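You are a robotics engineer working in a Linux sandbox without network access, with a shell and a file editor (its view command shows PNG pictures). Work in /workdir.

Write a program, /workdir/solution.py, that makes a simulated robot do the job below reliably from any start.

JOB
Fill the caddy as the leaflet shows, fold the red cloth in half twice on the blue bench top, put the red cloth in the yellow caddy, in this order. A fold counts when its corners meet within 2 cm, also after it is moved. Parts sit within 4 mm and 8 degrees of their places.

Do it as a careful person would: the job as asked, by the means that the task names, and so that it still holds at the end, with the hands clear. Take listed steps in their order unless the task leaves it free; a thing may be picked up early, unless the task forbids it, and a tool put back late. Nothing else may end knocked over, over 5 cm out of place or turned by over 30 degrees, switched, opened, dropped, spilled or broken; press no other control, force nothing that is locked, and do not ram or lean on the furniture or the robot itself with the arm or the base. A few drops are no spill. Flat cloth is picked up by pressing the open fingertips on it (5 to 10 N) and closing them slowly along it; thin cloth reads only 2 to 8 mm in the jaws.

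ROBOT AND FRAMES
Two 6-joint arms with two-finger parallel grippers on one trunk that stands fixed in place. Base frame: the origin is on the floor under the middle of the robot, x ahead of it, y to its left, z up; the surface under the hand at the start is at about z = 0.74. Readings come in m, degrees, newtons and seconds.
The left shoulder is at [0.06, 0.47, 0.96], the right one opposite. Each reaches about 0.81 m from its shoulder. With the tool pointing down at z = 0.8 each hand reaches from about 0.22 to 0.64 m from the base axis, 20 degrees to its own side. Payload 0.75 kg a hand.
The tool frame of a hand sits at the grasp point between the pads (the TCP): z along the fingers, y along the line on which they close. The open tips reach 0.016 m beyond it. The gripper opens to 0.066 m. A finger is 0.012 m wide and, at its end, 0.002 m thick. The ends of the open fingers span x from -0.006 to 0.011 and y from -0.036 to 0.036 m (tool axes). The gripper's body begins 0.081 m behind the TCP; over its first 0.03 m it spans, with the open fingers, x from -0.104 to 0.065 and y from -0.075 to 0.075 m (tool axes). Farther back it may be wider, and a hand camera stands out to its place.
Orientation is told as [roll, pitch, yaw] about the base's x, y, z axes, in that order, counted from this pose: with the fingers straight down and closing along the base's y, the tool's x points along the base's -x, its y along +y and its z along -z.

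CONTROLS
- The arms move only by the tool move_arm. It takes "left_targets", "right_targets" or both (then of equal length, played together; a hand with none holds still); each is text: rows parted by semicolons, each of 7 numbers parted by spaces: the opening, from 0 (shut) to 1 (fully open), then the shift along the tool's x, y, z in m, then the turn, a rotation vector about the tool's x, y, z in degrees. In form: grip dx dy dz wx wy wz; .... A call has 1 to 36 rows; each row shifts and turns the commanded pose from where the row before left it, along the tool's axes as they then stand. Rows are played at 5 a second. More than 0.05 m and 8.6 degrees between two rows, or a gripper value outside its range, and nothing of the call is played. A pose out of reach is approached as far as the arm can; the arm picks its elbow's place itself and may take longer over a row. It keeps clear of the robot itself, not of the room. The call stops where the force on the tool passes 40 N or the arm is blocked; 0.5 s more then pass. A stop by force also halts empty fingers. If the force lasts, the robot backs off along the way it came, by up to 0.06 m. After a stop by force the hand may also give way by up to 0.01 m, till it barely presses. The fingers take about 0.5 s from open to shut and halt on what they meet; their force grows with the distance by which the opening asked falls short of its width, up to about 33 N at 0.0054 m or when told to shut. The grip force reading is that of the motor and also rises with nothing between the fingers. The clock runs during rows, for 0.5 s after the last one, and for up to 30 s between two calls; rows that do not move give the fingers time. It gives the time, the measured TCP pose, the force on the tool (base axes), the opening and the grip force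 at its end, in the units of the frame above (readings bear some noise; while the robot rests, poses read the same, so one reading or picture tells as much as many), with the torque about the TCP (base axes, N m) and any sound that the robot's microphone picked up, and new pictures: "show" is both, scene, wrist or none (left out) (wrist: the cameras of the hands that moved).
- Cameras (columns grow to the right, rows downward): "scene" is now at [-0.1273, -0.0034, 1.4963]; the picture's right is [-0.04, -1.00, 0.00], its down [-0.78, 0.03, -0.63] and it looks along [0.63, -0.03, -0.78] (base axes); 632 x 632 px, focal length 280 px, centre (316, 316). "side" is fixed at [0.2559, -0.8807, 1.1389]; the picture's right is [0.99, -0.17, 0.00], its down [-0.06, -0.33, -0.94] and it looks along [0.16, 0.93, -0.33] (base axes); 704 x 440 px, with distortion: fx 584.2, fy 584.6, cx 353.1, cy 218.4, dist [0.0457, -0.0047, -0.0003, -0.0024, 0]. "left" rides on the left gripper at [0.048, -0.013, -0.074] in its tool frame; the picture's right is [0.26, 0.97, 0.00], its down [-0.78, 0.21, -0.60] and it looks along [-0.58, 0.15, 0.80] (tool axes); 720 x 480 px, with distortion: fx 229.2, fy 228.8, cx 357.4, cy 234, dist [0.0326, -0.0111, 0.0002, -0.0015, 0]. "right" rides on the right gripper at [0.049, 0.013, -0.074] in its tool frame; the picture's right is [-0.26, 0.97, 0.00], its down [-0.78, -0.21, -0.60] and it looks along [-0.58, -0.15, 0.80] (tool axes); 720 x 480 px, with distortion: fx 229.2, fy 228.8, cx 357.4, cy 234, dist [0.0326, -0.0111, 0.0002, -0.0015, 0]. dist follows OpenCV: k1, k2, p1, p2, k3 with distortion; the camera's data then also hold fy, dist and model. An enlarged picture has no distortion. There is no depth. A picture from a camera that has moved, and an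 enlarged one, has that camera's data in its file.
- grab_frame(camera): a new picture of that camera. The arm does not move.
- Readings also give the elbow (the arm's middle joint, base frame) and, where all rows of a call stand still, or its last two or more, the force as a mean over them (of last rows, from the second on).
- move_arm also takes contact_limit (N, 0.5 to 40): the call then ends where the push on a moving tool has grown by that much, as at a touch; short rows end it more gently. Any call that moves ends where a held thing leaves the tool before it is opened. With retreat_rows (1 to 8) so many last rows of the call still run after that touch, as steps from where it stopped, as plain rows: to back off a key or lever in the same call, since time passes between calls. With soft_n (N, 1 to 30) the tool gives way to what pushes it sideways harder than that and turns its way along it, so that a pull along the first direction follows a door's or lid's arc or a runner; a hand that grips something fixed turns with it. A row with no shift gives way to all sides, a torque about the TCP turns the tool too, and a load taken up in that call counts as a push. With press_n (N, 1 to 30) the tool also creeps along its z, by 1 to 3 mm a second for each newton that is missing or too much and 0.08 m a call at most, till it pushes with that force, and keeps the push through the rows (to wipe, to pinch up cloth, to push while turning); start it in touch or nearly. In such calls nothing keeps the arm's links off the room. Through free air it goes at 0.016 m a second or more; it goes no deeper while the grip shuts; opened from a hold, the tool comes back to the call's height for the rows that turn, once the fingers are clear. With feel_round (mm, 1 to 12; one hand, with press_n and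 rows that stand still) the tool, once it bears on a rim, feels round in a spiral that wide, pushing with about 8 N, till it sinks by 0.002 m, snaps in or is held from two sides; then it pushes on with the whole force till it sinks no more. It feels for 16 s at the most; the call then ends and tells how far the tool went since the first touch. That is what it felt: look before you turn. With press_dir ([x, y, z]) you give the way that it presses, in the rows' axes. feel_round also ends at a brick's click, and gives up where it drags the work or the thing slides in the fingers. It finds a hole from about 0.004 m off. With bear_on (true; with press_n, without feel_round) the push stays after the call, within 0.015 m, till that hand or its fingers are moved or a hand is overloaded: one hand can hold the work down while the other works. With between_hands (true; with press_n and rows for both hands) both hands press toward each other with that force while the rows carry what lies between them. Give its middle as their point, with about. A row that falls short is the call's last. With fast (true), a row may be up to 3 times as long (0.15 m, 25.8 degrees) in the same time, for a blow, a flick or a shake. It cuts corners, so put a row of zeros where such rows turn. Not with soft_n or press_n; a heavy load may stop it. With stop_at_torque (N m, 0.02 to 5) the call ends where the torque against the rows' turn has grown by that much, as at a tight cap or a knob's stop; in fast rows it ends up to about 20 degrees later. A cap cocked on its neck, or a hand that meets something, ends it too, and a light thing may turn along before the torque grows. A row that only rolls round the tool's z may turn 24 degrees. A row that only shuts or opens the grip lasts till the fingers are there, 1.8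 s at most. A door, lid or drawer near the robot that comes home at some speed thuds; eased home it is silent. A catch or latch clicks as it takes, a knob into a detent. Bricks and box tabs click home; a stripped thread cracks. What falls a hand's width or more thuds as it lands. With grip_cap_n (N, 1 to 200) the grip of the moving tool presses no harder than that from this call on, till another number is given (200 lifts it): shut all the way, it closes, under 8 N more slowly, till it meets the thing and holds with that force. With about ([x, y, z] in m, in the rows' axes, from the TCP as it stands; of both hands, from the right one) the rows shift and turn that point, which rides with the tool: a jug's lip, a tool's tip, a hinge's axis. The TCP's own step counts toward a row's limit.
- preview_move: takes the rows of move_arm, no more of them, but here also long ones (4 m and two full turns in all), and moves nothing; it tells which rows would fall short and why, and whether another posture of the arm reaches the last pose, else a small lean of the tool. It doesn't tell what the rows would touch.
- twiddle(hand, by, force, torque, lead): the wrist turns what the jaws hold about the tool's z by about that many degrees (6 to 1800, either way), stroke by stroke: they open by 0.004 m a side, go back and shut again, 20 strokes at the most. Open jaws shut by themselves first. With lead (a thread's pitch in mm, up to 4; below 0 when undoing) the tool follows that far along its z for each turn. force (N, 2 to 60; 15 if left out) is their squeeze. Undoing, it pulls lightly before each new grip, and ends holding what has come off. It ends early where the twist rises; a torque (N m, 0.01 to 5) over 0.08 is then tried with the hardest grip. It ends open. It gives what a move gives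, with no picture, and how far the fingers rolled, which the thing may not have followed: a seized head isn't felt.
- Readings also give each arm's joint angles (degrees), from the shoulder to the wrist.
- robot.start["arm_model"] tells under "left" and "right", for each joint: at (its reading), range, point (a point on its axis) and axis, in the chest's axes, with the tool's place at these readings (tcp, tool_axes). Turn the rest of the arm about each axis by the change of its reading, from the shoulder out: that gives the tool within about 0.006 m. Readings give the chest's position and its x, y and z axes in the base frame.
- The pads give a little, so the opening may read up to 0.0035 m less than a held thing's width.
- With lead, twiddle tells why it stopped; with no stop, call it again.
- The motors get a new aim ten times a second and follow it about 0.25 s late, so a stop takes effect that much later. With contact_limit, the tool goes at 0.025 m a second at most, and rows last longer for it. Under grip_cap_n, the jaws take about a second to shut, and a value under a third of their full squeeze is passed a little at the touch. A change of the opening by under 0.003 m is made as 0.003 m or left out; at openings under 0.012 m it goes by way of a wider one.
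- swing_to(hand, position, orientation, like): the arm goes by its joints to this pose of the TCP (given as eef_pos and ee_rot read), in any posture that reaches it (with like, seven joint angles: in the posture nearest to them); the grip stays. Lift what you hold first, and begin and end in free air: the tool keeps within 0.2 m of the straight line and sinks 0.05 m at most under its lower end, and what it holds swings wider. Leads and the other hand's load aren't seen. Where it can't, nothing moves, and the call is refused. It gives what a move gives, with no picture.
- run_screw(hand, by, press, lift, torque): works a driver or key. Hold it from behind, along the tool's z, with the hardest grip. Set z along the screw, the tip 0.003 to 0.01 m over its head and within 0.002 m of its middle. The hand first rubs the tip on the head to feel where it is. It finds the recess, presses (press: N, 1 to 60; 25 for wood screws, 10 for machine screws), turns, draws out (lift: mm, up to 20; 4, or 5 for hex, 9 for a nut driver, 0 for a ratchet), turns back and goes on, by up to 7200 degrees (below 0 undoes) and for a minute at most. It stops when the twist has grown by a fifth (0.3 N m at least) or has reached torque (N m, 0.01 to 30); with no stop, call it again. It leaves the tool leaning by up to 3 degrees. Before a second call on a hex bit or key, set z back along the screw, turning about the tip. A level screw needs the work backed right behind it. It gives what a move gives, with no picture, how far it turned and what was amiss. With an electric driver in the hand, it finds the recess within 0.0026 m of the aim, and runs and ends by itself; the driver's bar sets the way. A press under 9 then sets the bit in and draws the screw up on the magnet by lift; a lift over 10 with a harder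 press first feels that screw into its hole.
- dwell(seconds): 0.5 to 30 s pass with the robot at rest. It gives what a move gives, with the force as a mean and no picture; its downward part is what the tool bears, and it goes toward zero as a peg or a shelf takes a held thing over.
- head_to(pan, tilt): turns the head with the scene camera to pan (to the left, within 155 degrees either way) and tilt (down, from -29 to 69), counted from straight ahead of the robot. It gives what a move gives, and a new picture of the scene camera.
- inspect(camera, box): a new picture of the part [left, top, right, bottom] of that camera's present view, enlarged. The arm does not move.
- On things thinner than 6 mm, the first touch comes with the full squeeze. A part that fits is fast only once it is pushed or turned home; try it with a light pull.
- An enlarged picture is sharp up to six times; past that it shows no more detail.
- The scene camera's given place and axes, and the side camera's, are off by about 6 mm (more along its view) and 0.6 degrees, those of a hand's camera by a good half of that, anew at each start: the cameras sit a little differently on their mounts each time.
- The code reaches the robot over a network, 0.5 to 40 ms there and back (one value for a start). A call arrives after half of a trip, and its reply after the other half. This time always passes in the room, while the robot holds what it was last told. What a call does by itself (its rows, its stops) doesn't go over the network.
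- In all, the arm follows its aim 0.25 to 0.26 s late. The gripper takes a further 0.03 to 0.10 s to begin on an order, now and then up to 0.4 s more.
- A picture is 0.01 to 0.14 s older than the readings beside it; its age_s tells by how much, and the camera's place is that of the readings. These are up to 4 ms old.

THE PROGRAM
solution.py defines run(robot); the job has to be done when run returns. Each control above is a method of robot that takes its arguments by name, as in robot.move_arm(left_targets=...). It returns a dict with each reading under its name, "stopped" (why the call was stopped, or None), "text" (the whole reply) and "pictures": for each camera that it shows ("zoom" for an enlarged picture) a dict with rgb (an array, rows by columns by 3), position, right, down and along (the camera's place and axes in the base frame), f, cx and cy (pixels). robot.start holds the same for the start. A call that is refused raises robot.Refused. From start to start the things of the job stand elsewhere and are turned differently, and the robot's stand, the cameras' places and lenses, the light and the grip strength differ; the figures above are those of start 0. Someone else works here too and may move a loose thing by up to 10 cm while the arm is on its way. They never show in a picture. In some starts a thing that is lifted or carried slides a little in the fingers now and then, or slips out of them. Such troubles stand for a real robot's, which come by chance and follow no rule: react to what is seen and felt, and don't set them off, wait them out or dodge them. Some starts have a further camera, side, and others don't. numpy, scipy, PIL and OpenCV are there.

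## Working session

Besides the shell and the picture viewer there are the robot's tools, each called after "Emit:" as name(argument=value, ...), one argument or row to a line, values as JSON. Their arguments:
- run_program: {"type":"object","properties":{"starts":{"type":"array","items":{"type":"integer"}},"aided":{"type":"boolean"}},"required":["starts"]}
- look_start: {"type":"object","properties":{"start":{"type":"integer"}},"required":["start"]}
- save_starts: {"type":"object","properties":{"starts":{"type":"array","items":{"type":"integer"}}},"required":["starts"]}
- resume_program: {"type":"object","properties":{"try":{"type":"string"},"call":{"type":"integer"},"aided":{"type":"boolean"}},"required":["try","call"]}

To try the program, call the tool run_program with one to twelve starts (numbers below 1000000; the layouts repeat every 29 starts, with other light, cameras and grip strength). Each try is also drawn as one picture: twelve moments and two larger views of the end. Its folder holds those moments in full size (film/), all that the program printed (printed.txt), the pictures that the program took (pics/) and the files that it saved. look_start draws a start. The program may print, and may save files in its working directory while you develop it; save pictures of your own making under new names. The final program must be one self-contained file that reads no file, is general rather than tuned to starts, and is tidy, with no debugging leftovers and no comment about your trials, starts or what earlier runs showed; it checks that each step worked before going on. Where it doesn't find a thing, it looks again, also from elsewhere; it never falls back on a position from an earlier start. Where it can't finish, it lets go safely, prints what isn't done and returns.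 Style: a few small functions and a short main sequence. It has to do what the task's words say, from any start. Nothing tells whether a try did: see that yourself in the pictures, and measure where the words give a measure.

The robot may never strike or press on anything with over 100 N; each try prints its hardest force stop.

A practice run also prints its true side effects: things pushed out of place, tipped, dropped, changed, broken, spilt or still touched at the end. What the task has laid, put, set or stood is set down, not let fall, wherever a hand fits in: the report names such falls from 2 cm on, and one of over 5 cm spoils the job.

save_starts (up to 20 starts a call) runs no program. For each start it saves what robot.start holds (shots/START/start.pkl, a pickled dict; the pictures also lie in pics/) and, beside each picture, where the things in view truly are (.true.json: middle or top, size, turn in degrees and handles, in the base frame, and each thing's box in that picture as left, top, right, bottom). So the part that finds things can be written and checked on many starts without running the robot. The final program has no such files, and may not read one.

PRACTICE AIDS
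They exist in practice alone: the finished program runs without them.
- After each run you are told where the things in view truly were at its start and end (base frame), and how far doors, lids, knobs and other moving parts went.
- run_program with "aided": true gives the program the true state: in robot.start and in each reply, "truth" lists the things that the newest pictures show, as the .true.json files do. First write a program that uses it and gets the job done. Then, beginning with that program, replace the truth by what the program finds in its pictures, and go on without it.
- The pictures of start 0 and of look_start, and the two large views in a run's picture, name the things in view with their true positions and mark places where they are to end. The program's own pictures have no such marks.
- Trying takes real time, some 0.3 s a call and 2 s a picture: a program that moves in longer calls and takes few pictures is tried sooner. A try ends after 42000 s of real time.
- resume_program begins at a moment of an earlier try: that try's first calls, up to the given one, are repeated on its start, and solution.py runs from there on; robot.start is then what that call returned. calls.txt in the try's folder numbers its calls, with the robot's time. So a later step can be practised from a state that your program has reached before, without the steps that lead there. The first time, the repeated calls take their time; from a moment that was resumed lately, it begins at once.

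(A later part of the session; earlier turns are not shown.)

View /workdir/v/a.png

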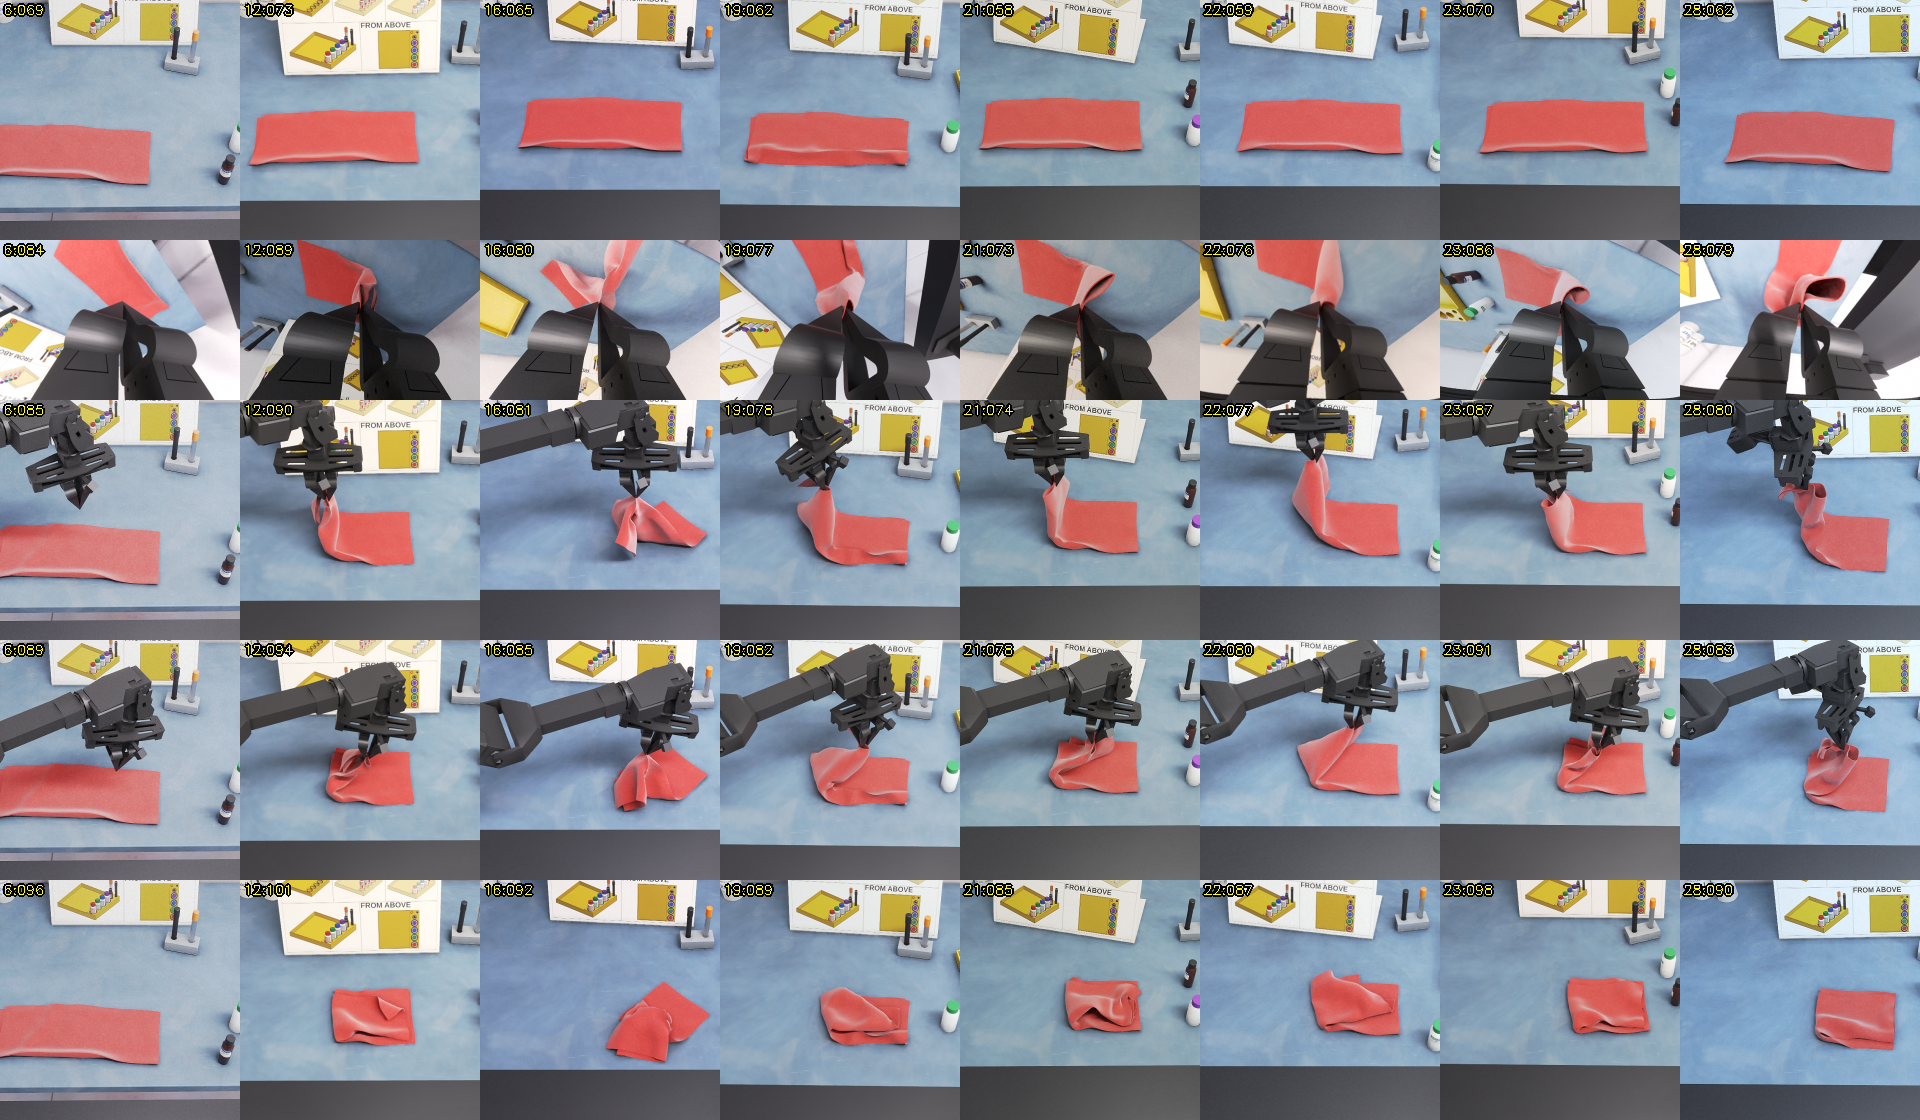

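```bash
cd /workdir; ls; ls src; wc -l src/*; cat src/a_base.py src/c_arm.py
```

```text
__pycache__
lg.sh
lib.py
m2.py
mk.sh
mont.py
pics
runs
shots
solution.py
src
start0
t1.py
t10.py
t11.py
t12.py
t13.py
t14.py
t15.py
t16.py
t17.py
t18.py
t2.py
t3.py
t4.py
t5.py
t6.py
t7.py
t8.py
t9.py
tr.py
v
a_base.py
b_item.py
b_view.py
c_arm.py
d_fill.py
e1.py
e10.py
e11.py
e12.py
e13.py
e14.py
e15.py
e16.py
e17.py
e2.py
e3.py
e4.py
e5.py
e6.py
e7.py
e8.py
e9.py
vis0.py
x_cloth.py
x_dev.py
xlib.py
   96 src/a_base.py
  122 src/b_item.py
  185 src/b_view.py
  321 src/c_arm.py
  286 src/d_fill.py
   24 src/e1.py
   11 src/e10.py
    6 src/e11.py
   12 src/e12.py
    7 src/e13.py
   14 src/e14.py
   15 src/e15.py
   23 src/e16.py
    5 src/e17.py
   23 src/e2.py
   29 src/e3.py
   22 src/e4.py
   41 src/e5.py
   40 src/e6.py
   16 src/e7.py
   20 src/e8.py
   32 src/e9.py
   73 src/vis0.py
  154 src/x_cloth.py
   47 src/x_dev.py
   63 src/xlib.py
 1687 total
"""Fill the sampling caddy, fold the cloth twice and lay it in the caddy.

Poses are 4 x 4 matrices in the base frame; lengths are in metres.
"""
import collections
import contextlib
import itertools

import cv2
import numpy as np
from scipy.spatial.transform import Rotation

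inv, norm, rad = np.linalg.inv, np.linalg.norm, np.radians
UP = np.array([0.0, 0.0, 1.0])
DOWN = np.diag([-1.0, 1.0, -1.0])   # the tool's axes with the fingers straight down
BENCH = 0.74
RIM = 0.034                         # height of the caddy's block of holes
WALL = 0.0255                       # height of the caddy's walls
FLOOR = 0.005                       # height of the caddy's floor
HOLES = {                           # x, y and radius in the caddy's frame, as the leaflet shows
    "red": (0.1, -0.099, 0.0185), "green": (0.1, -0.052, 0.0185),
    "blue": (0.1, -0.005, 0.0185), "purple": (0.1, 0.042, 0.0185),
    "spirit": (0.1, 0.079, 0.0134), "thermometer": (0.0825, 0.109, 0.0077),
    "marker": (0.1175, 0.109, 0.0077)}


class Trouble(Exception):
    """A step did not work."""


# ---------------------------------------------------------------- geometry

def turn(vector):
    return Rotation.from_rotvec(vector).as_matrix()


def frame(axes=np.eye(3), origin=(0, 0, 0)):
    pose = np.eye(4)
    pose[:3, :3], pose[:3, 3] = axes, origin
    return pose


def nudge(step):
    """The pose of a shift and a rotation vector."""
    return frame(turn(step[3:6]), step[:3])


def twist(pose):
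    return np.r_[pose[:3, 3], Rotation.from_matrix(pose[:3, :3]).as_rotvec()]


def apply(pose, points):
    return np.asarray(points) @ pose[:3, :3].T + pose[:3, 3]


def apply_each(poses, edges):
    return np.einsum("kij,snj->skni", poses[:, :3, :3], edges) + poses[:, None, :3, 3]


def shifted(pose, by):
    return frame(pose[:3, :3], pose[:3, 3] + by)


def gap(start, goal):
    """Shift and rotation vector from one pose to another, in base axes."""
    return np.r_[(goal - start)[:3, 3], twist(goal @ inv(start))[3:]]


def blend(start, goal, share):
    step = gap(start, goal) * share
    return frame(turn(step[3:]) @ start[:3, :3], start[:3, 3] + step[:3])


def unit(vector):
    return vector / (norm(vector, axis=-1, keepdims=True) + 1e-12)


def heading(vector):
    return np.arctan2(vector[1], vector[0])


def along(angle):
    return np.array([np.cos(angle), np.sin(angle), 0.0])


def tool_pose(point, yaw, tilt=0.0):
    """The fingers lean from straight down toward `yaw` and close level, across it."""
    return frame(turn(UP * yaw) @ turn([0, -tilt, 0]) @ DOWN, point)


def slopes(function, at):
    """The value of a function and its Jacobian."""
    value = function(at)
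    return value, np.stack([(function(at + 1e-5 * e) - value) / 1e-5 for e in np.eye(len(at))], 1)


# ---------------------------------------------------------------- the arms

JOINTS = [0, 1, 3, 4, 5, 6]
STRETCH = 0.588                     # the wrist's greatest working distance from the shoulder
STIFFNESS = np.array([43, 150, 130, 10, 37, 10])   # of the joints, N m per radian
TIP = frame(origin=(0.0025, 0, 0.016))              # between the fingertips
WRIST = 0.2                         # from the wrist to the TCP


class Arm:
    """One arm. It learns how the true hand differs from the readings and makes up for friction."""

    def __init__(self, cell, side):
        self.cell, self.side = cell, side
        model, chest = cell.reply["arm_model"][side], np.array(cell.reply["chest position"])
        self.pivots = np.array(model["point"])[JOINTS] + chest
        self.axes = unit(np.array(model["axis"])[JOINTS])
        self.zero = rad(model["at"])[JOINTS]
        self.limits = rad(model["range"])[JOINTS]
        self.rest = frame(Rotation.from_matrix(np.transpose(model["tool_axes"])).as_matrix(), model["tcp"] + chest)
        self.shoulder = self.pivots[1]
        self.aim = self.read()
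        self.mount = inv(self.aim) @ View(cell.reply["pictures"][side]).told
        # Errors: six joint offsets, the camera's mount, and the arm's place in the scene camera's frame.
        self.errors = np.zeros(16)
        self.doubt = np.diag(np.square([0.01, 0.012, 0.02, 0.04, 0.03, 0.04, 0.003, 0.003, 0.004,
                                        0.006, 0.006, 0.006, 0.008, 0.008, 0.002, 0.01]))
        self.leaning = np.zeros(6)  # the way each joint moved last
        self.stopped = False
        self.grip = 1.0
        self.held = None            # the pose of a held part in the tool's frame

    def reading(self, name):
        return self.cell.reply[f"{self.side}_{name}"]

    def read(self):
        axes = Rotation.from_euler("xyz", self.reading("ee_rot"), degrees=True).as_matrix()
        return frame(axes @ DOWN, self.reading("eef_pos"))

    def chain(self, angles):
        """The tool's pose at these joint angles, and its Jacobian."""
        pose, pivots, axes = np.eye(4), [], []
        for pivot, axis, spin in zip(self.pivots, self.axes, turn(self.axes * (angles - self.zero)[:, None])):
            pivots.append(apply(pose, pivot))
            axes.append(pose[:3, :3] @ axis)
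            pose = pose @ frame(spin, pivot - spin @ pivot)
        pose = pose @ self.rest
        return pose, np.c_[np.cross(axes, pose[:3, 3] - pivots), axes].T

    def solve(self, goal, angles):
        """Joint angles near the given ones that reach the goal."""
        for _ in range(40):
            pose, jacobian = self.chain(angles)
            miss = gap(pose, goal)
            if norm(miss) < 2e-5:
                return angles
            step = np.linalg.solve(jacobian.T @ jacobian + 1e-6 * np.eye(6), jacobian.T @ miss)
            angles = angles + step * min(1, 0.3 / norm(step))
        raise Trouble(f"the {self.side} hand can't reach {goal[:3, 3].round(2)}")

    def angles(self):
        return self.solve(self.read(), rad(self.reading("joint angles"))[JOINTS])

    def stand(self, errors):
        return frame(turn(UP * errors[15]), errors[12:15] + self.shoulder) @ frame(origin=-self.shoulder)

    def hand(self, angles=None, errors=None):
        """The true pose of the tool."""
        errors = self.errors if errors is None else errors
        return self.stand(errors) @ self.chain((self.angles() if angles is None else angles) + errors[:6])[0]

    def eye(self, angles=None, errors=None):
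        """The true pose of the hand's camera."""
        return self.hand(angles, errors) @ self.mount @ nudge((self.errors if errors is None else errors)[6:12])

    def motors(self, goal, near):
        """The joint readings at which the tool truly is at the goal."""
        return self.solve(inv(self.stand(self.errors)) @ goal, near + self.errors[:6]) - self.errors[:6]

    def learn(self, mismatch, noise):
        """Update the errors so that a measurement's mismatch shrinks (a Kalman step)."""
        miss, slope = slopes(mismatch, self.errors)
        gain = self.doubt @ slope.T @ inv(slope @ self.doubt @ slope.T + noise)
        self.errors = self.errors - gain @ miss
        self.doubt = self.doubt - gain @ slope @ self.doubt + np.diag([1e-6] * 6 + [0] * 10)

    def learn_eye(self, eye, information):
        angles = self.angles()
        self.learn(lambda errors: twist(inv(eye) @ self.eye(angles, errors)),
                   inv(information + np.eye(6)) + np.diag(np.repeat([0.0008, 0.0025], 3) ** 2))

    def lag(self, angles, leaning):
        """How far the joints rest from their aims, by weight and by friction."""
        lever = norm(self.chain(angles)[0][:2, 3] - self.shoulder[:2]) - 0.05 * abs(np.sin(angles[[1, 2, 4]].sum()))
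        sag = np.array([0, 2.8 * lever, 0.35, 0, 0, 0])
        return rad(sag - leaning * np.array([0.13, 0.15 + 1.8 * lever, 0.55, 0.2, 0.3, 0.25]))

    def bearing(self, point):
        return heading(point - self.shoulder)

    def stretch(self, pose):
        return norm(pose[:3, 3] - WRIST * pose[:3, 2] - self.shoulder)

    def reaches(self, pose):
        return self.stretch(pose) <= STRETCH

    def least_tilt(self, point):
        """The least lean from straight down with which the tool reaches a point (inf: it can't)."""
        return next((tilt for tilt in rad(np.arange(0, 71, 2))
                     if self.reaches(tool_pose(point, self.bearing(point), tilt))), np.inf)

    def raised(self, pose, height):
        """A pose lifted by some height, and drawn toward the shoulder as far as the arm needs."""
        pose = shifted(pose, UP * height)
        while not self.reaches(pose):
            pose = shifted(pose, -0.005 * along(self.bearing(pose[:3, 3])))
        return pose

    def aims(self, path):
        """The poses to command so that the tool truly follows a path."""
        angles = self.angles()
        bias = 0 if self.stopped else angles - self.solve(self.aim, angles) - self.lag(angles, self.leaning)
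        aims = []
        for pose in path:
            ahead = self.motors(pose, angles)
            self.leaning = np.where(np.abs(ahead - angles) > rad(0.04), np.sign(ahead - angles), self.leaning)
            angles = ahead
            aims.append(self.chain(angles - self.lag(angles, self.leaning) - bias)[0])
        return aims

    def move(self, *goals, **options):
        return self.cell.move({self: goals}, **options)

    def settle(self, goal, within=0.002, tries=4):
        for _ in range(tries):
            if norm(gap(self.hand(), goal) * np.repeat([1, 0.1], 3)) < within:
                break
            self.move(goal)

    def jaws(self, *openings, **options):
        """Work the fingers, one row for each opening, while the tool stays."""
        return self.cell.play({self: [(self.aim, opening) for opening in openings]}, **options)

    def press(self, pose, newtons):
        """Bear down on a surface with the fingertips of a pose, learning its height. Gives the aim without the push."""
        for attempt in range(5):
            self.settle(shifted(pose, UP * 0.012), 0.003)
            self.move(pose, step=0.004)
            light, angles = self.aim, self.angles()
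            give = self.chain(angles)[1][2] * newtons / STIFFNESS
            self.cell.play({self: [(self.chain(self.solve(light, angles) - give * share)[0], self.grip)
                                   for share in (0.4, 0.7, 1, 1)]})
            angles, before = self.angles(), self.hand()
            self.learn(lambda errors: ((self.hand(angles, errors) - pose) @ TIP)[2:3, 3], [[0.001 ** 2]])
            if abs(before[2, 3] - pose[2, 3]) < 0.0025:
                return light
            self.cell.play({self: [(light, self.grip)]})
        raise Trouble(f"the {self.side} hand doesn't find the bench")

    def creep(self, point, shift):
        """Shift a point of the tool by a few millimetres, without reversing the shoulder or elbow.
        Gives the shift that is due."""
        angles = self.angles()
        pose, jacobian = self.chain(angles + self.errors[:6])
        lever = jacobian[:3] + np.cross(jacobian[3:].T, pose[:3, :3] @ point).T
        step = np.linalg.solve(jacobian, [0, 0, shift[2], 0, 0, 0])
        onward = np.where(np.isin(range(6), (1, 2)) & (step * self.leaning < 0), 0, step)
        if abs(lever[2] @ onward) > 0.4 * abs(shift[2]):
            step = onward
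        step[[0, 4]] += np.linalg.solve(lever[:2, [0, 4]], (shift - lever @ step)[:2])
        before, self.leaning = self.leaning, np.where(np.abs(step) > rad(0.03), np.sign(step), self.leaning)
        slack = 0.8 * (self.lag(angles, before) - self.lag(angles, self.leaning))
        self.cell.play({self: [(self.chain(self.solve(self.aim, angles) + step + slack)[0], self.grip)]})
        return lever @ step

    def posture(self, goal):
        """The joint readings for a pose, with the elbow up and all joints within their ranges."""
        side = 1 if self.side == "left" else -1
        bearing = self.bearing(goal[:3, 3])
        spin = (bearing - heading(goal[:3, 1]) + 1.5 * np.pi) % (2 * np.pi) - np.pi
        angles = self.motors(goal, np.array([-side * bearing, 0.4, 1.3, 0, 1.2, -side * spin]))
        if np.any(np.abs(angles - self.limits.mean(1)) > np.diff(self.limits)[:, 0] / 2 - rad(4)):
            raise Trouble(f"the {self.side} arm has no posture for {goal[:3, 3].round(2)}")
        return angles

    def swing(self, goal):
        """Go through free air to a pose, by the joints; this also tells the arm's aim anew."""
        angles = self.posture(goal)
        self.leaning = np.sign(angles - self.angles())
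        aim = self.chain(angles - self.lag(angles, self.leaning))[0]
        euler = Rotation.from_matrix(aim[:3, :3] @ DOWN).as_euler("xyz", degrees=True)
        self.cell.call("swing_to", hand=self.side, position=aim[:3, 3].tolist(), orientation=euler.tolist(),
                       like=np.insert(np.degrees(angles), 2, 0).tolist())
        self.aim, self.stopped = aim, False

    def carry(self, goal):
        """Go gently to a pose by the joints, never below the lower end."""
        start, end = self.angles(), self.posture(goal)
        count = int(np.abs(end - start).max() / rad(5)) + 2
        path = [self.hand(angles) for angles in np.linspace(start, end, count)]
        low = min(path[0][2, 3], goal[2, 3])
        self.move(*(shifted(pose, UP * max(0, low - pose[2, 3])) for pose in path[1:]))

    def park(self):
        side = 1 if self.side == "left" else -1
        aside = tool_pose((0.27, 0.62 * side, 1.08), rad(35 * side))
        if norm(gap(self.hand(), aside)[:3]) > 0.05:
            self.swing(aside)

    def look(self, points=None):
        """A picture of the hand's camera, enlarged on the points if any are given."""
        view = self.cell.picture(self.side, self.eye(), points)
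        view.pose = self.eye()
        return view

    def sight(self, points=None):
        """Measure the camera's pose on the caddy and learn from it."""
        view, caddy = self.look(points), self.cell.caddy
        if self.doubt[3:6, 3:6].trace() > 1e-3:
            spins = turn(rad(list(itertools.product(range(-8, 9), range(-8, 9), range(-6, 7, 2)))))
            seen = best_overlap(view, np.array([view.pose @ frame(s) @ inv(view.pose) @ caddy for s in spins]))
            view.pose = caddy @ inv(seen) @ view.pose
        view.pose, information, met = fit_caddy(view, caddy)
        print('calib',self.side,met.sum()) #DEV
        if met.sum() < 80:
            return None
        self.learn_eye(view.pose, information)
        return view


class Cell:
    """The robot and what it knows of the bench."""

    def __init__(self, robot):
        self.robot, self.reply = robot, robot.start
        self.lenses = {name: View(picture) for name, picture in robot.start["pictures"].items()}
        self.left, self.right = self.arms = [Arm(self, side) for side in ("left", "right")]
        self.scene_error = np.eye(4)
        self.caddy = None

    def call(self, control, **arguments):
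        reply = getattr(self.robot, control)(**arguments)
        if "left_eef_pos" in reply:
            self.reply = reply
        return reply

    def picture(self, camera, pose, points):
        if points is None:
            return View(self.call("grab_frame", camera=camera)["pictures"][camera])
        self.lenses[camera].pose = pose
        return View(self.call("inspect", camera=camera, box=self.lenses[camera].box(points))["pictures"]["zoom"])

    def scene(self, points=None):
        """A picture of the scene camera, enlarged on the points if any are given."""
        view = self.picture("scene", self.scene_error @ self.lenses["scene"].told, points)
        view.pose = self.scene_error @ view.told
        return view

    def play(self, rows, **options):
        """Command each arm's list of (pose, opening)."""
        aims, texts = {arm: arm.aim for arm in rows}, {arm: [] for arm in rows}
        for row in zip(*rows.values()):
            steps = [gap(aims[arm], pose) for arm, (pose, _) in zip(rows, row)]
            parts = 1 + int(max(max(norm(step[:3]) / 0.049, norm(step[3:]) / rad(8.4)) for step in steps))
            for arm, (pose, opening) in zip(rows, row):
                poses = [blend(aims[arm], pose, i / parts) for i in range(parts + 1)]
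                for a, b in itertools.pairwise(poses):
                    step = twist(inv(a) @ b) * np.repeat([1, 180 / np.pi], 3)
                    texts[arm].append((" ".join(f"{v:.5f}" for v in [opening, *step]), b, opening))
                aims[arm] = pose
        for first in range(0, len(texts[arm]), 36):
            batch = {arm: text[first:first + 36] for arm, text in texts.items()}
            reply = self.call("move_arm", **options,
                              **{f"{arm.side}_targets": ";".join(r[0] for r in text) for arm, text in batch.items()})
            for arm, text in batch.items():
                _, aim, arm.grip = text[-1]
                arm.stopped = bool(reply["stopped"])
                arm.aim = arm.read() if arm.stopped else aim
            if reply["stopped"]:
                raise Trouble(reply["stopped"])

    def move(self, goals, step=0.035, **options):
        """Take arms together along straight lines through their lists of true poses."""
        paths, starts = {arm: [] for arm in goals}, [arm.hand() for arm in goals]
        for ends in zip(*goals.values()):
            steps = [gap(a, b) for a, b in zip(starts, ends)]
            parts = 1 + int(max(max(norm(s[:3]) / step, norm(s[3:]) / rad(7)) for s in steps))
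            for arm, a, b in zip(goals, starts, ends):
                paths[arm] += [blend(a, b, (i + 1) / parts) for i in range(parts)]
            starts = ends
        return self.play({arm: [(aim, arm.grip) for aim in arm.aims(path)] for arm, path in paths.items()}, **options)


def caddy_corners(caddy, margin=0.0):
    return apply(caddy, list(itertools.product((-0.13 - margin, 0.13 + margin), (-0.124 - margin, 0.124 + margin), (0, RIM))))


def survey(cell):
    """Find the caddy, and level the scene camera on it."""
    for arm in cell.arms:
        arm.park()
    cell.lenses["scene"] = wide = View(cell.call("head_to", pan=0, tilt=50)["pictures"]["scene"])
    seen, met = find_caddy(cell.scene(caddy_corners(find_caddy(wide)[0], 0.04)))
    cell.caddy = levelled(seen)
    cell.scene_error = cell.caddy @ inv(seen) @ cell.scene_error


def calibrate(arm):
    """Look at the caddy from several postures to learn the arm's errors."""
    middle = arm.cell.caddy[:3, 3]
    bearing = arm.bearing(middle)
    distance = norm((middle - arm.shoulder)[:2])
    for height, back, swerve, spin in ((0.28, 0.1, 0, 0), (0.2, 0.06, 0.12, -50), (0.2, 0.06, -0.12, 50), (0.24, 0.2, 0, 0)):
        point = arm.shoulder + along(bearing + swerve) * min(distance - back, 0.6 - back)
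        point[2] = BENCH + height
        tilt = np.clip(np.arctan2(norm((middle - point)[:2]), height) - rad(30), 0, rad(30))
        pose = tool_pose(point, heading(middle - point), tilt) @ frame(turn(UP * rad(spin)))
        arm.swing(pose)
        arm.sight(caddy_corners(arm.cell.caddy, 0.04) if arm.doubt[3:6, 3:6].trace() < 1e-3 else None)
```

```bash
cd /workdir; cat src/x_dev.py src/x_cloth.py src/e17.py
```

```text
import pickle
np.set_printoptions(precision=3,suppress=True,linewidth=170)
TRUTH={}
import builtins
_log=open('log.txt','w')
def print(*a): builtins.print(*a,file=_log,flush=True)
_call=Cell.call
def _note(r):
    for t in r.get('truth') or []: TRUTH[t['name']+('T' if 'top' in t else '')]=t
def _spy(self,control,**a):
    r=_call(self,control,**a); _note(r)
    if r.get('stopped'): print('STOP',r['time_s'],r['stopped'])
    extra=[l for l in r['text'].split('\n') if not l.startswith(('left_','right_','time_s','chest','head pan','truth','left joints','right joints','stopped','stops so')) and l.strip()]
    if extra and control in ('move_arm','swing_to'): print('TEXT',r.get('time_s'),' | '.join(extra)[:260])
    return r
Cell.call=_spy
U=np.repeat([1e3,57.3],3)
TAB=np.array([[0.455, -0.2, 0.384, 0.258], [0.51, -0.227, 0.398, 0.266], [0.509, -0.284, 0.399, 0.239], [0.534, -0.249, 0.385, 0.236], [0.44, -0.045, 0.404, 0.432], [0.511, -0.257, 0.401, 0.272], [0.56, -0.494, 0.455, 0.02], [0.455, -0.35, 0.384, 0.06], [0.557, -0.21, 0.459, 0.298], [0.496, -0.358, 0.41, 0.104], [0.455, -0.2, 0.41, 0.204], [0.471, -0.299, 0.384, 0.208], [0.474, -0.45, 0.415, 0.072], [0.505, -0.15, 0.447, 0.284], [0.455, -0.3, 0.387, 0.146], [0.487, -0.394, 0.405, 0.165], [0.507, -0.344, 0.383, 0.118], [0.455, -0.2, 0.415, 0.232], [0.51, -0.259, 0.407, 0.264], [0.481, -0.324, 0.418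, 0.088], [0.539, -0.256, 0.397, 0.171], [0.447, -0.406, 0.377, 0.079], [0.526, -0.317, 0.388, 0.114], [0.48, -0.354, 0.385, 0.134], [0.483, -0.216, 0.386, 0.219], [0.455, -0.2, 0.403, 0.221], [0.473, -0.22, 0.414, 0.266], [0.488, -0.237, 0.413, 0.227], [0.565, -0.34, 0.419, 0.154]])
def layout():
    return int(np.argmin(norm(TAB-[*TRUTH['yellow caddy']['centre'][:2],*TRUTH['red cloth']['centre'][:2]],axis=1)))
def say(arm,tag='',goal=None):
    H=arm.hand()
    print(tag,arm.side[0],'t',arm.cell.reply['time_s'],H[:3,3],'' if goal is None else (gap(goal,H)*U).round(1),'F',arm.reading('force'),'gap',arm.reading('finger_gap'),arm.reading('gripper_force'))
def to_scene(cell):
    t=TRUTH['yellow caddy']; return cell.caddy@inv(frame(turn(UP*rad(t['yaw'])),(*t['centre'][:2],BENCH)))
def cloth(cell,tag='',pic=True):
    if not hasattr(cell,'cbox'):
        m=np.array(TRUTH['red cloth']['centre']); cell.cbox=m+np.array([[-.2,.25,0],[.2,-.25,0],[.2,.25,.12],[-.2,-.25,0]])
    if pic: cell.scene(cell.cbox)
    t=TRUTH['red cloth']; c=apply(cell.G,t['own_corners'])
    print(tag,'cloth',(c-[0,0,.74]).__mul__(1000).round().astype(int).tolist(),t['top_z'],t.get('lies_open')); return c

def guarded(f):
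    def run(robot):
        try: f(robot)
        except Exception:
            import traceback; print(traceback.format_exc()[-700:])
    return run
N={'purple':'purple capped bottle','blue':'blue capped bottle','green':'green capped bottle','red':'red capped bottle','spirit':'small spirit bottle','thermometer':'thermometer case','marker':'black labelling marker'}
D=[]
def keep(tag,v,arm,part,**more):
    D.append(dict(tag=tag,k=part.name,rgb=cv2.imencode('.png',v.rgb.astype(np.uint8))[1],pose=v.pose,focal=v.focal,centre=v.centre,dist=v.dist,hand=arm.hand(),truth=dict(TRUTH.get(N[part.name],{})),caddy=arm.cell.caddy,**more))
    pickle.dump(D[-1],open('d.pkl','ab'))
def err(cell,part,pose):
    t=TRUTH.get(N[part.name])
    if not t: return ''
    return ((apply(pose,UP*part.height/2)-apply(cell.G,t['centre']))*1e3).round(1),round((np.degrees(heading(pose[:,0])-heading(cell.G[:,0]))-t['yaw']+90+180)%360-180),t['tilt']
def at_tip(point,yaw,tilt=0): return tool_pose(point,yaw,tilt)@inv(TIP)
def fit_tilt(arm,pts,yaw,lo=0):
    return next(t for t in rad(np.arange(lo,70,2)) if all(arm.stretch(at_tip(p,yaw,t))<.58 for p in pts))
def about_tip(P,rv):
    T=P@TIP; return frame(turn(rv)@T[:3,:3],T[:3,3])@inv(TIP)
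def eased(arm,P):
    axis=unit(np.cross(P[:3,2],(P@TIP)[:3,3]-arm.shoulder))
    for a in rad(np.arange(0,70)):
        Q=about_tip(P,axis*a)
        if arm.reaches(Q): return Q
    raise Trouble('out of reach')
def see(cell,tag=''):
    m=np.array(TRUTH['red cloth']['centre'])
    if not hasattr(cell,'cbox'): cell.cbox=m+np.array([[-.2,.25,0],[.2,-.25,0],[.2,.25,.12],[-.2,-.25,0]])
    o=cloth_outline(cell.scene(cell.cbox)); cloth(cell,tag,False); return o
def sight_cloth(arm,o):
    v=arm.look(); before=arm.hand()
    pose,info,met=fit_outline(v,o)
    arm.learn_eye(pose,info); print('sight',arm.side,met.sum(),len(met),(gap(before,arm.hand())*U).round(1))
def pinch(cell,poses,o,op=1.0,n=6,steps=6):
    for a,P in poses.items():
        a.swing(eased(a,shifted(P,UP*.14))); a.jaws(1)
        if o is not None: sight_cloth(a,o)
        a.jaws(op)
        if len(poses)>1 and a is cell.left and norm((poses[cell.left]-poses[cell.right])[:3,3])<.25: a.park()
    light={}
    for a,P in list(poses.items())[::-1]:
        if norm((a.hand()-P)[:3,3])>.2: a.swing(eased(a,shifted(P,UP*.1)@frame(origin=(0,0,-.04))))
        light[a]=a.press(P,n); say(a,'press',P)
    if len(poses)==1: a.look()
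    pushed={a:a.aim for a in poses}
    for g in (np.r_[np.linspace(op,0,steps+1)[1:],0,0],[0,0,0]):
        with contextlib.suppress(Trouble):
            cell.play({a:[(pushed[a],x) for x in g] for a in poses}); break
    for a,P in poses.items(): say(a,'shut',P); a.stopped=False
    cell.play({a:[(light[a],0)] for a in poses})
def line(H,way):
    a,b=[(P@TIP)[:3,3] for P in H.values()]; u=unit(np.cross(UP,a-b)); u*=np.sign(u@way)
    return frame(turn(UP*heading(u)),(a+b)/2)
def fold(cell,H,way,goal,depth,pull,tag):
    F=line(H,way)
    rel={a:shifted(inv(F)@P,np.array([0,1,0])*np.sign((inv(F)@P@TIP)[1,3])*pull/2) for a,P in H.items()}
    drag=depth+.02; hang=depth-.015
    def at(G,x,z,roll=0): return {a:eased(a,G@nudge([x,0,z,0,roll,0])@rel[a]) for a in H}
    def go(*ps): cell.move({a:[p[a] for p in ps] for a in H},step=.02)
    top=goal@frame(origin=(-drag,0,0))
    go(at(F,0,.02),at(F,0,depth/2),*[at(blend(F,top,s),0,depth+.02) for s in (0,.25,.5,.75,1)])
    cloth(cell,tag+'up'); print([a.reading('finger_gap') for a in H])
    if tag=='2':
        for a in H: a.look()
    path=[at(goal,-drag*(1-s),h,rad(15)*s) for s,h in ((0,hang),(.2,hang-.012),(.4,hang*.72),(.6,hang*.48),(.8,hang*.25),(1,.008))]
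    go(*path)
    cell.play({a:[(a.aim,.15),(a.aim,.3)] for a in H})
    go(at(goal,.02,.028,rad(15)),at(goal,.02,.13,rad(15)))
    for a in H: a.park()
    return see(cell,tag+'done')
def fold1(cell,mid,rho,op=.7,inset=.019,pull=.008,off=0,way=1):
    L,R=cell.arms; o=see(cell); c=corners_of(o); c[:,2]=BENCH+.001
    X=unit(c[3]+c[2]-c[0]-c[1]); Y=np.cross(UP,X); hx=heading(X)
    A=(c[1]+c[2])/2; B=(c[0]+c[3])/2; Y=unit(B-A); M=(A+B)/2-X*off; A=edge(o,M,-Y)+Y*inset; B=edge(o,M,Y)-Y*inset
    H={L:at_tip(B,hx-np.pi/2,fit_tilt(L,[B],hx-np.pi/2,10)),R:at_tip(A,hx+np.pi/2,fit_tilt(R,[A],hx+np.pi/2,10))}
    pinch(cell,H,o,op)
    rho+=np.pi*(way<0); return fold(cell,H,X*way,frame(turn(UP*rho),np.r_[mid,BENCH+.001]+along(rho)*.075),.15,pull,'1')
def edge(o,M,u):
    v=np.cross(UP,u); s=o[(abs((o-M)@v)<.025)&((o-M)@u>0)]; return M+u*np.median((s-M)@u)
def fold2(cell,o,rho,folded,dy,tf,to,inset=.008,op=.7,pull=.004,side=-1,shift=.0):
    L,R=cell.arms
    c=apply(frame(turn(UP*rho)),corners_of(apply(frame(turn(UP*-rho)),o)))
    Y=unit(c[0]-c[1]); X=np.cross(Y,UP); M=(c[0]+c[1])/2+X*.07; M[2]=BENCH+.001
    other=L if folded is R else R
    A=edge(o,M,X)-X*.02; B=edge(o,M,-X)+X*inset; print('grips',A,B,norm(A-B))
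    H={folded:at_tip(A,heading(-X)+rad(dy),rad(tf)),other:at_tip(B,heading(X),rad(to))}; print('stretch',[a.stretch(P) for a,P in H.items()])
    H={a:H[a] for a in cell.arms}
    pinch(cell,H,o,op)
    F=line(H,Y*side)
    return fold(cell,H,Y*side,F@frame(origin=(.09+shift,0,0)),.19,pull,'2')
def begin(robot,arms=(0,1)):
    cell=Cell(robot); _note(robot.start); k=layout(); survey(cell); cell.G=to_scene(cell)
    for i in arms: calibrate(cell.arms[i]); cell.arms[i].park()
    return cell,k

def save(cell): pickle.dump(dict(errors=[(a.errors,a.doubt,a.aim,a.leaning) for a in cell.arms],caddy=cell.caddy,G=cell.G,se=cell.scene_error),open('state.pkl','wb'))
def strip(o,rho=0):
    c=apply(frame(turn(UP*rho)),corners_of(apply(frame(turn(UP*-rho)),o))); Y=unit(c[0]+c[3]-c[1]-c[2]); M=c.mean(0); M[2]=BENCH
    return M,np.cross(Y,UP),Y
def scoop_pose(a,E,out,op,roll,clear=.005):
    half=op*.033; g=E+out*(clear-half*np.cos(roll))+UP*((half+.002)*np.sin(roll))
    yaw=heading(np.cross(out,UP)); yaw+=np.pi*(np.cos(yaw-a.bearing(g))<0)
    return next(P for t in rad(np.arange(0,45,2)) for P in [about_tip(at_tip(g+UP*.008*np.sin(t),yaw,t),np.cross(UP,out)*roll)] if a.reaches(P))

def spread(c): return int(round(1e3*max(norm(a-b) for a in c for b in c)))
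def scoop(cell,a,o,out_hint,op=.6,roll=5,clear=.005,n=7,side=0):
    M,X,Y=strip(o); out=max((X,-X,Y,-Y),key=lambda u:u@out_hint)
    E=edge(o,M+np.cross(UP,out)*side,out); P=scoop_pose(a,E,out,op,rad(roll),clear)
    print('scoop',a.side,E,out,'tilt',np.degrees(np.arccos(-P[2,2])).round())
    pinch(cell,{a:P},o,op,n); return P,out
def held_at(a,P,point,out,roll=0,yaw=0):
    """the scoop pose P with its tip at a point, rolled so that the wrist leads along -out*sign"""
    T=P@TIP; lean=np.arcsin(T[:3,2]@out)
    return eased(a,frame(turn(UP*yaw)@turn(np.cross(UP,out)*(lean+roll))@T[:3,:3],point)@inv(TIP))
def let_off(a,P,way,op=.35):
    a.jaws(op/2,op); a.move(eased(a,shifted(P,way*.025+UP*.015)),eased(a,shifted(P,way*.03+UP*.12)),step=.02); a.park()
def fold2A(cell,a,o,hint,apex=.12,tail=.027,drag=0):
    M,X,Y=strip(o); out=Y*np.sign(Y@hint); far=edge(o,M,-out)
    P,out=scoop(cell,a,o,out); S=(P@TIP)[:3,3]; S[2]=BENCH
    if drag: path=[(0,.02),(0,.1),(0,drag)]
    else: path=[(0,.015),(.025,.06),(.07,apex*.9),(.13,apex),(.19,apex)]
    a.move(*[held_at(a,P,S-out*s+UP*h,out) for s,h in path],step=.02)
    o2=see(cell,'mid'); a.look(); print('gap',a.reading('finger_gap'))
    c=apply(cell.G,TRUTH['red cloth']['own_corners']); low=c[[1,2]] if hint[1]>0 else c[[0,3]]; up=c[[0,3]] if hint[1]>0 else c[[1,2]]
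    tip=(a.hand()@TIP)[:3,3]; v=np.cross(UP,out); print('upper corners rel tip',(up-tip)@v*1e3,(up-tip)[:,2]*1e3)
    side=((up-tip)@v).mean(); goal=low.mean(0)-v*side+out*tail; goal[2]=BENCH
    d=goal-tip; d[2]=0; h0=tip[2]-BENCH
    path=[(.25,h0*.93,4),(.5,h0*.75,8),(.7,h0*.52,12),(.87,h0*.28,15),(1,.012,15)]
    poses=[held_at(a,P,goal-d*(1-s)+UP*h,out,-rad(r)) for s,h,r in path]
    a.move(*poses,step=.02); a.settle(poses[-1],.003,2); say(a,'laid',poses[-1]); a.look(); cloth(cell,'laid')
    let_off(a,poses[-1],-out)
    o=see(cell,'2done'); print('SPREAD2',spread(np.array(TRUTH['red cloth']['own_corners']))); return o
def relay(cell,a,o,hint,depth,flip=False,**k):
    """scoop an edge of the packet, hang it and lay it down again"""
    P,out=scoop(cell,a,o,hint,**k); S=(P@TIP)[:3,3]; S[2]=BENCH
    a.move(*[held_at(a,P,S-out*s*depth+UP*h*depth,out) for s,h in ((0,.1),(.1,.4),(.35,.75),(.7,.98),(.85,1.15))],step=.02)
    cloth(cell,'hang'); a.look(); print('gap',a.reading('finger_gap'))
    way=-out if flip else out; end=S-out*depth if flip else S; hang=depth-.025
    poses=[held_at(a,P,end-way*depth*(1-s)+UP*h,out,rad(15)*s*(way@out)) for s,h in ((0,hang+.03),(0,hang),(.2,hang-.012),(.4,hang*.72),(.6,hang*.48),(.8,hang*.25),(1,.012))]
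    a.move(*poses,step=.02); let_off(a,poses[-1],way)
    o=see(cell,'relaid'); print('SPREAD3',spread(np.array(TRUTH['red cloth']['own_corners']))); return o

def shut(cell,a,light,op,drift=np.zeros(3),steps=6):
    pushed=a.aim; rows=[(shifted(pushed,drift*s),op*(1-s)) for s in np.r_[np.linspace(0,1,steps+1)[1:],1,1]]
    for i in range(3):
        try: cell.play({a:rows}); break
        except Trouble: a.stopped=False; a.aim=a.read(); rows=rows[-3:]
    say(a,'shut'); a.stopped=False; cell.play({a:[(shifted(light,drift),0)]})
def approach(a,P,o,op):
    a.swing(eased(a,shifted(P,UP*.14))); a.jaws(1)
    if o is not None: sight_cloth(a,o)
    a.jaws(op)
def scoop2(cell,a,o,out_hint,op=.6,roll=5,clear=.005,n=7,keep=1,side=0):
    M,X,Y=strip(o); out=max((X,-X,Y,-Y),key=lambda u:u@out_hint)
    E=edge(o,M-X*side,out); P=scoop_pose(a,E,out,op,rad(roll),clear); approach(a,P,o,op)
    light=a.press(P,n); say(a,'press',P); print('torque',a.reading('torque')); a.look(); drift=-out*op*.033*keep
    shut(cell,a,light,op,drift); a.look(); return shifted(P,drift),out
def flip(cell,a,o,hint,yaw=0,bow=0,top=.18,**k):
    P,out=scoop2(cell,a,o,hint,**k); S=(P@TIP)[:3,3]; S[2]=BENCH; v=np.cross(out,UP)
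    up=[(0,.02,0),(.02,.06,.4),(.06,.1,.8),(.1,.14,1),(.13,top-.01,1),(.16,top,1)]
    a.move(*[held_at(a,P,S-out*s+UP*h+v*bow*w,out,0,rad(yaw)*w) for s,h,w in up],step=.02); a.look(); cloth(cell,'mid')
    c=apply(cell.G,TRUTH['red cloth']['own_corners']); low=c[[1,2]]
    tip=(a.hand()@TIP)[:3,3]
    goal=S-out*((S-low.mean(0))@out-.024); d=goal-tip; d[2]=0; h0=tip[2]-BENCH
    poses=[held_at(a,P,goal-d*(1-s)+UP*max(h0*h,.012),out,-rad(r),rad(yaw)*w) for s,h,r,w in [(.25,.9,8,1),(.5,.68,15,.8),(.75,.38,15,.4),(1,0,15,0)]]
    a.move(*poses[:2],step=.02); a.look(); cloth(cell,'down'); a.move(*poses[2:],step=.02); a.look()
    let_off(a,poses[-1],-out)
    o=see(cell,'2done'); print('SPREAD2',spread(np.array(TRUTH['red cloth']['own_corners']))); return o
@guarded
def run(robot):
    cell,k=begin(robot); L,R=cell.arms; X,Y=np.eye(3)[:2]
    o=fold1(cell,(.40,.14),0,way=-1,off=.002); save(cell)
    flip(cell,L,o,Y,n=10,roll=5.5,**{21:dict(side=.018),12:dict(side=.035),19:dict(yaw=50),6:dict(side=.018,yaw=30),16:dict(side=.052),22:dict(bow=.04),23:dict(side=.018,bow=-.03),28:dict(yaw=90)}[k])
```

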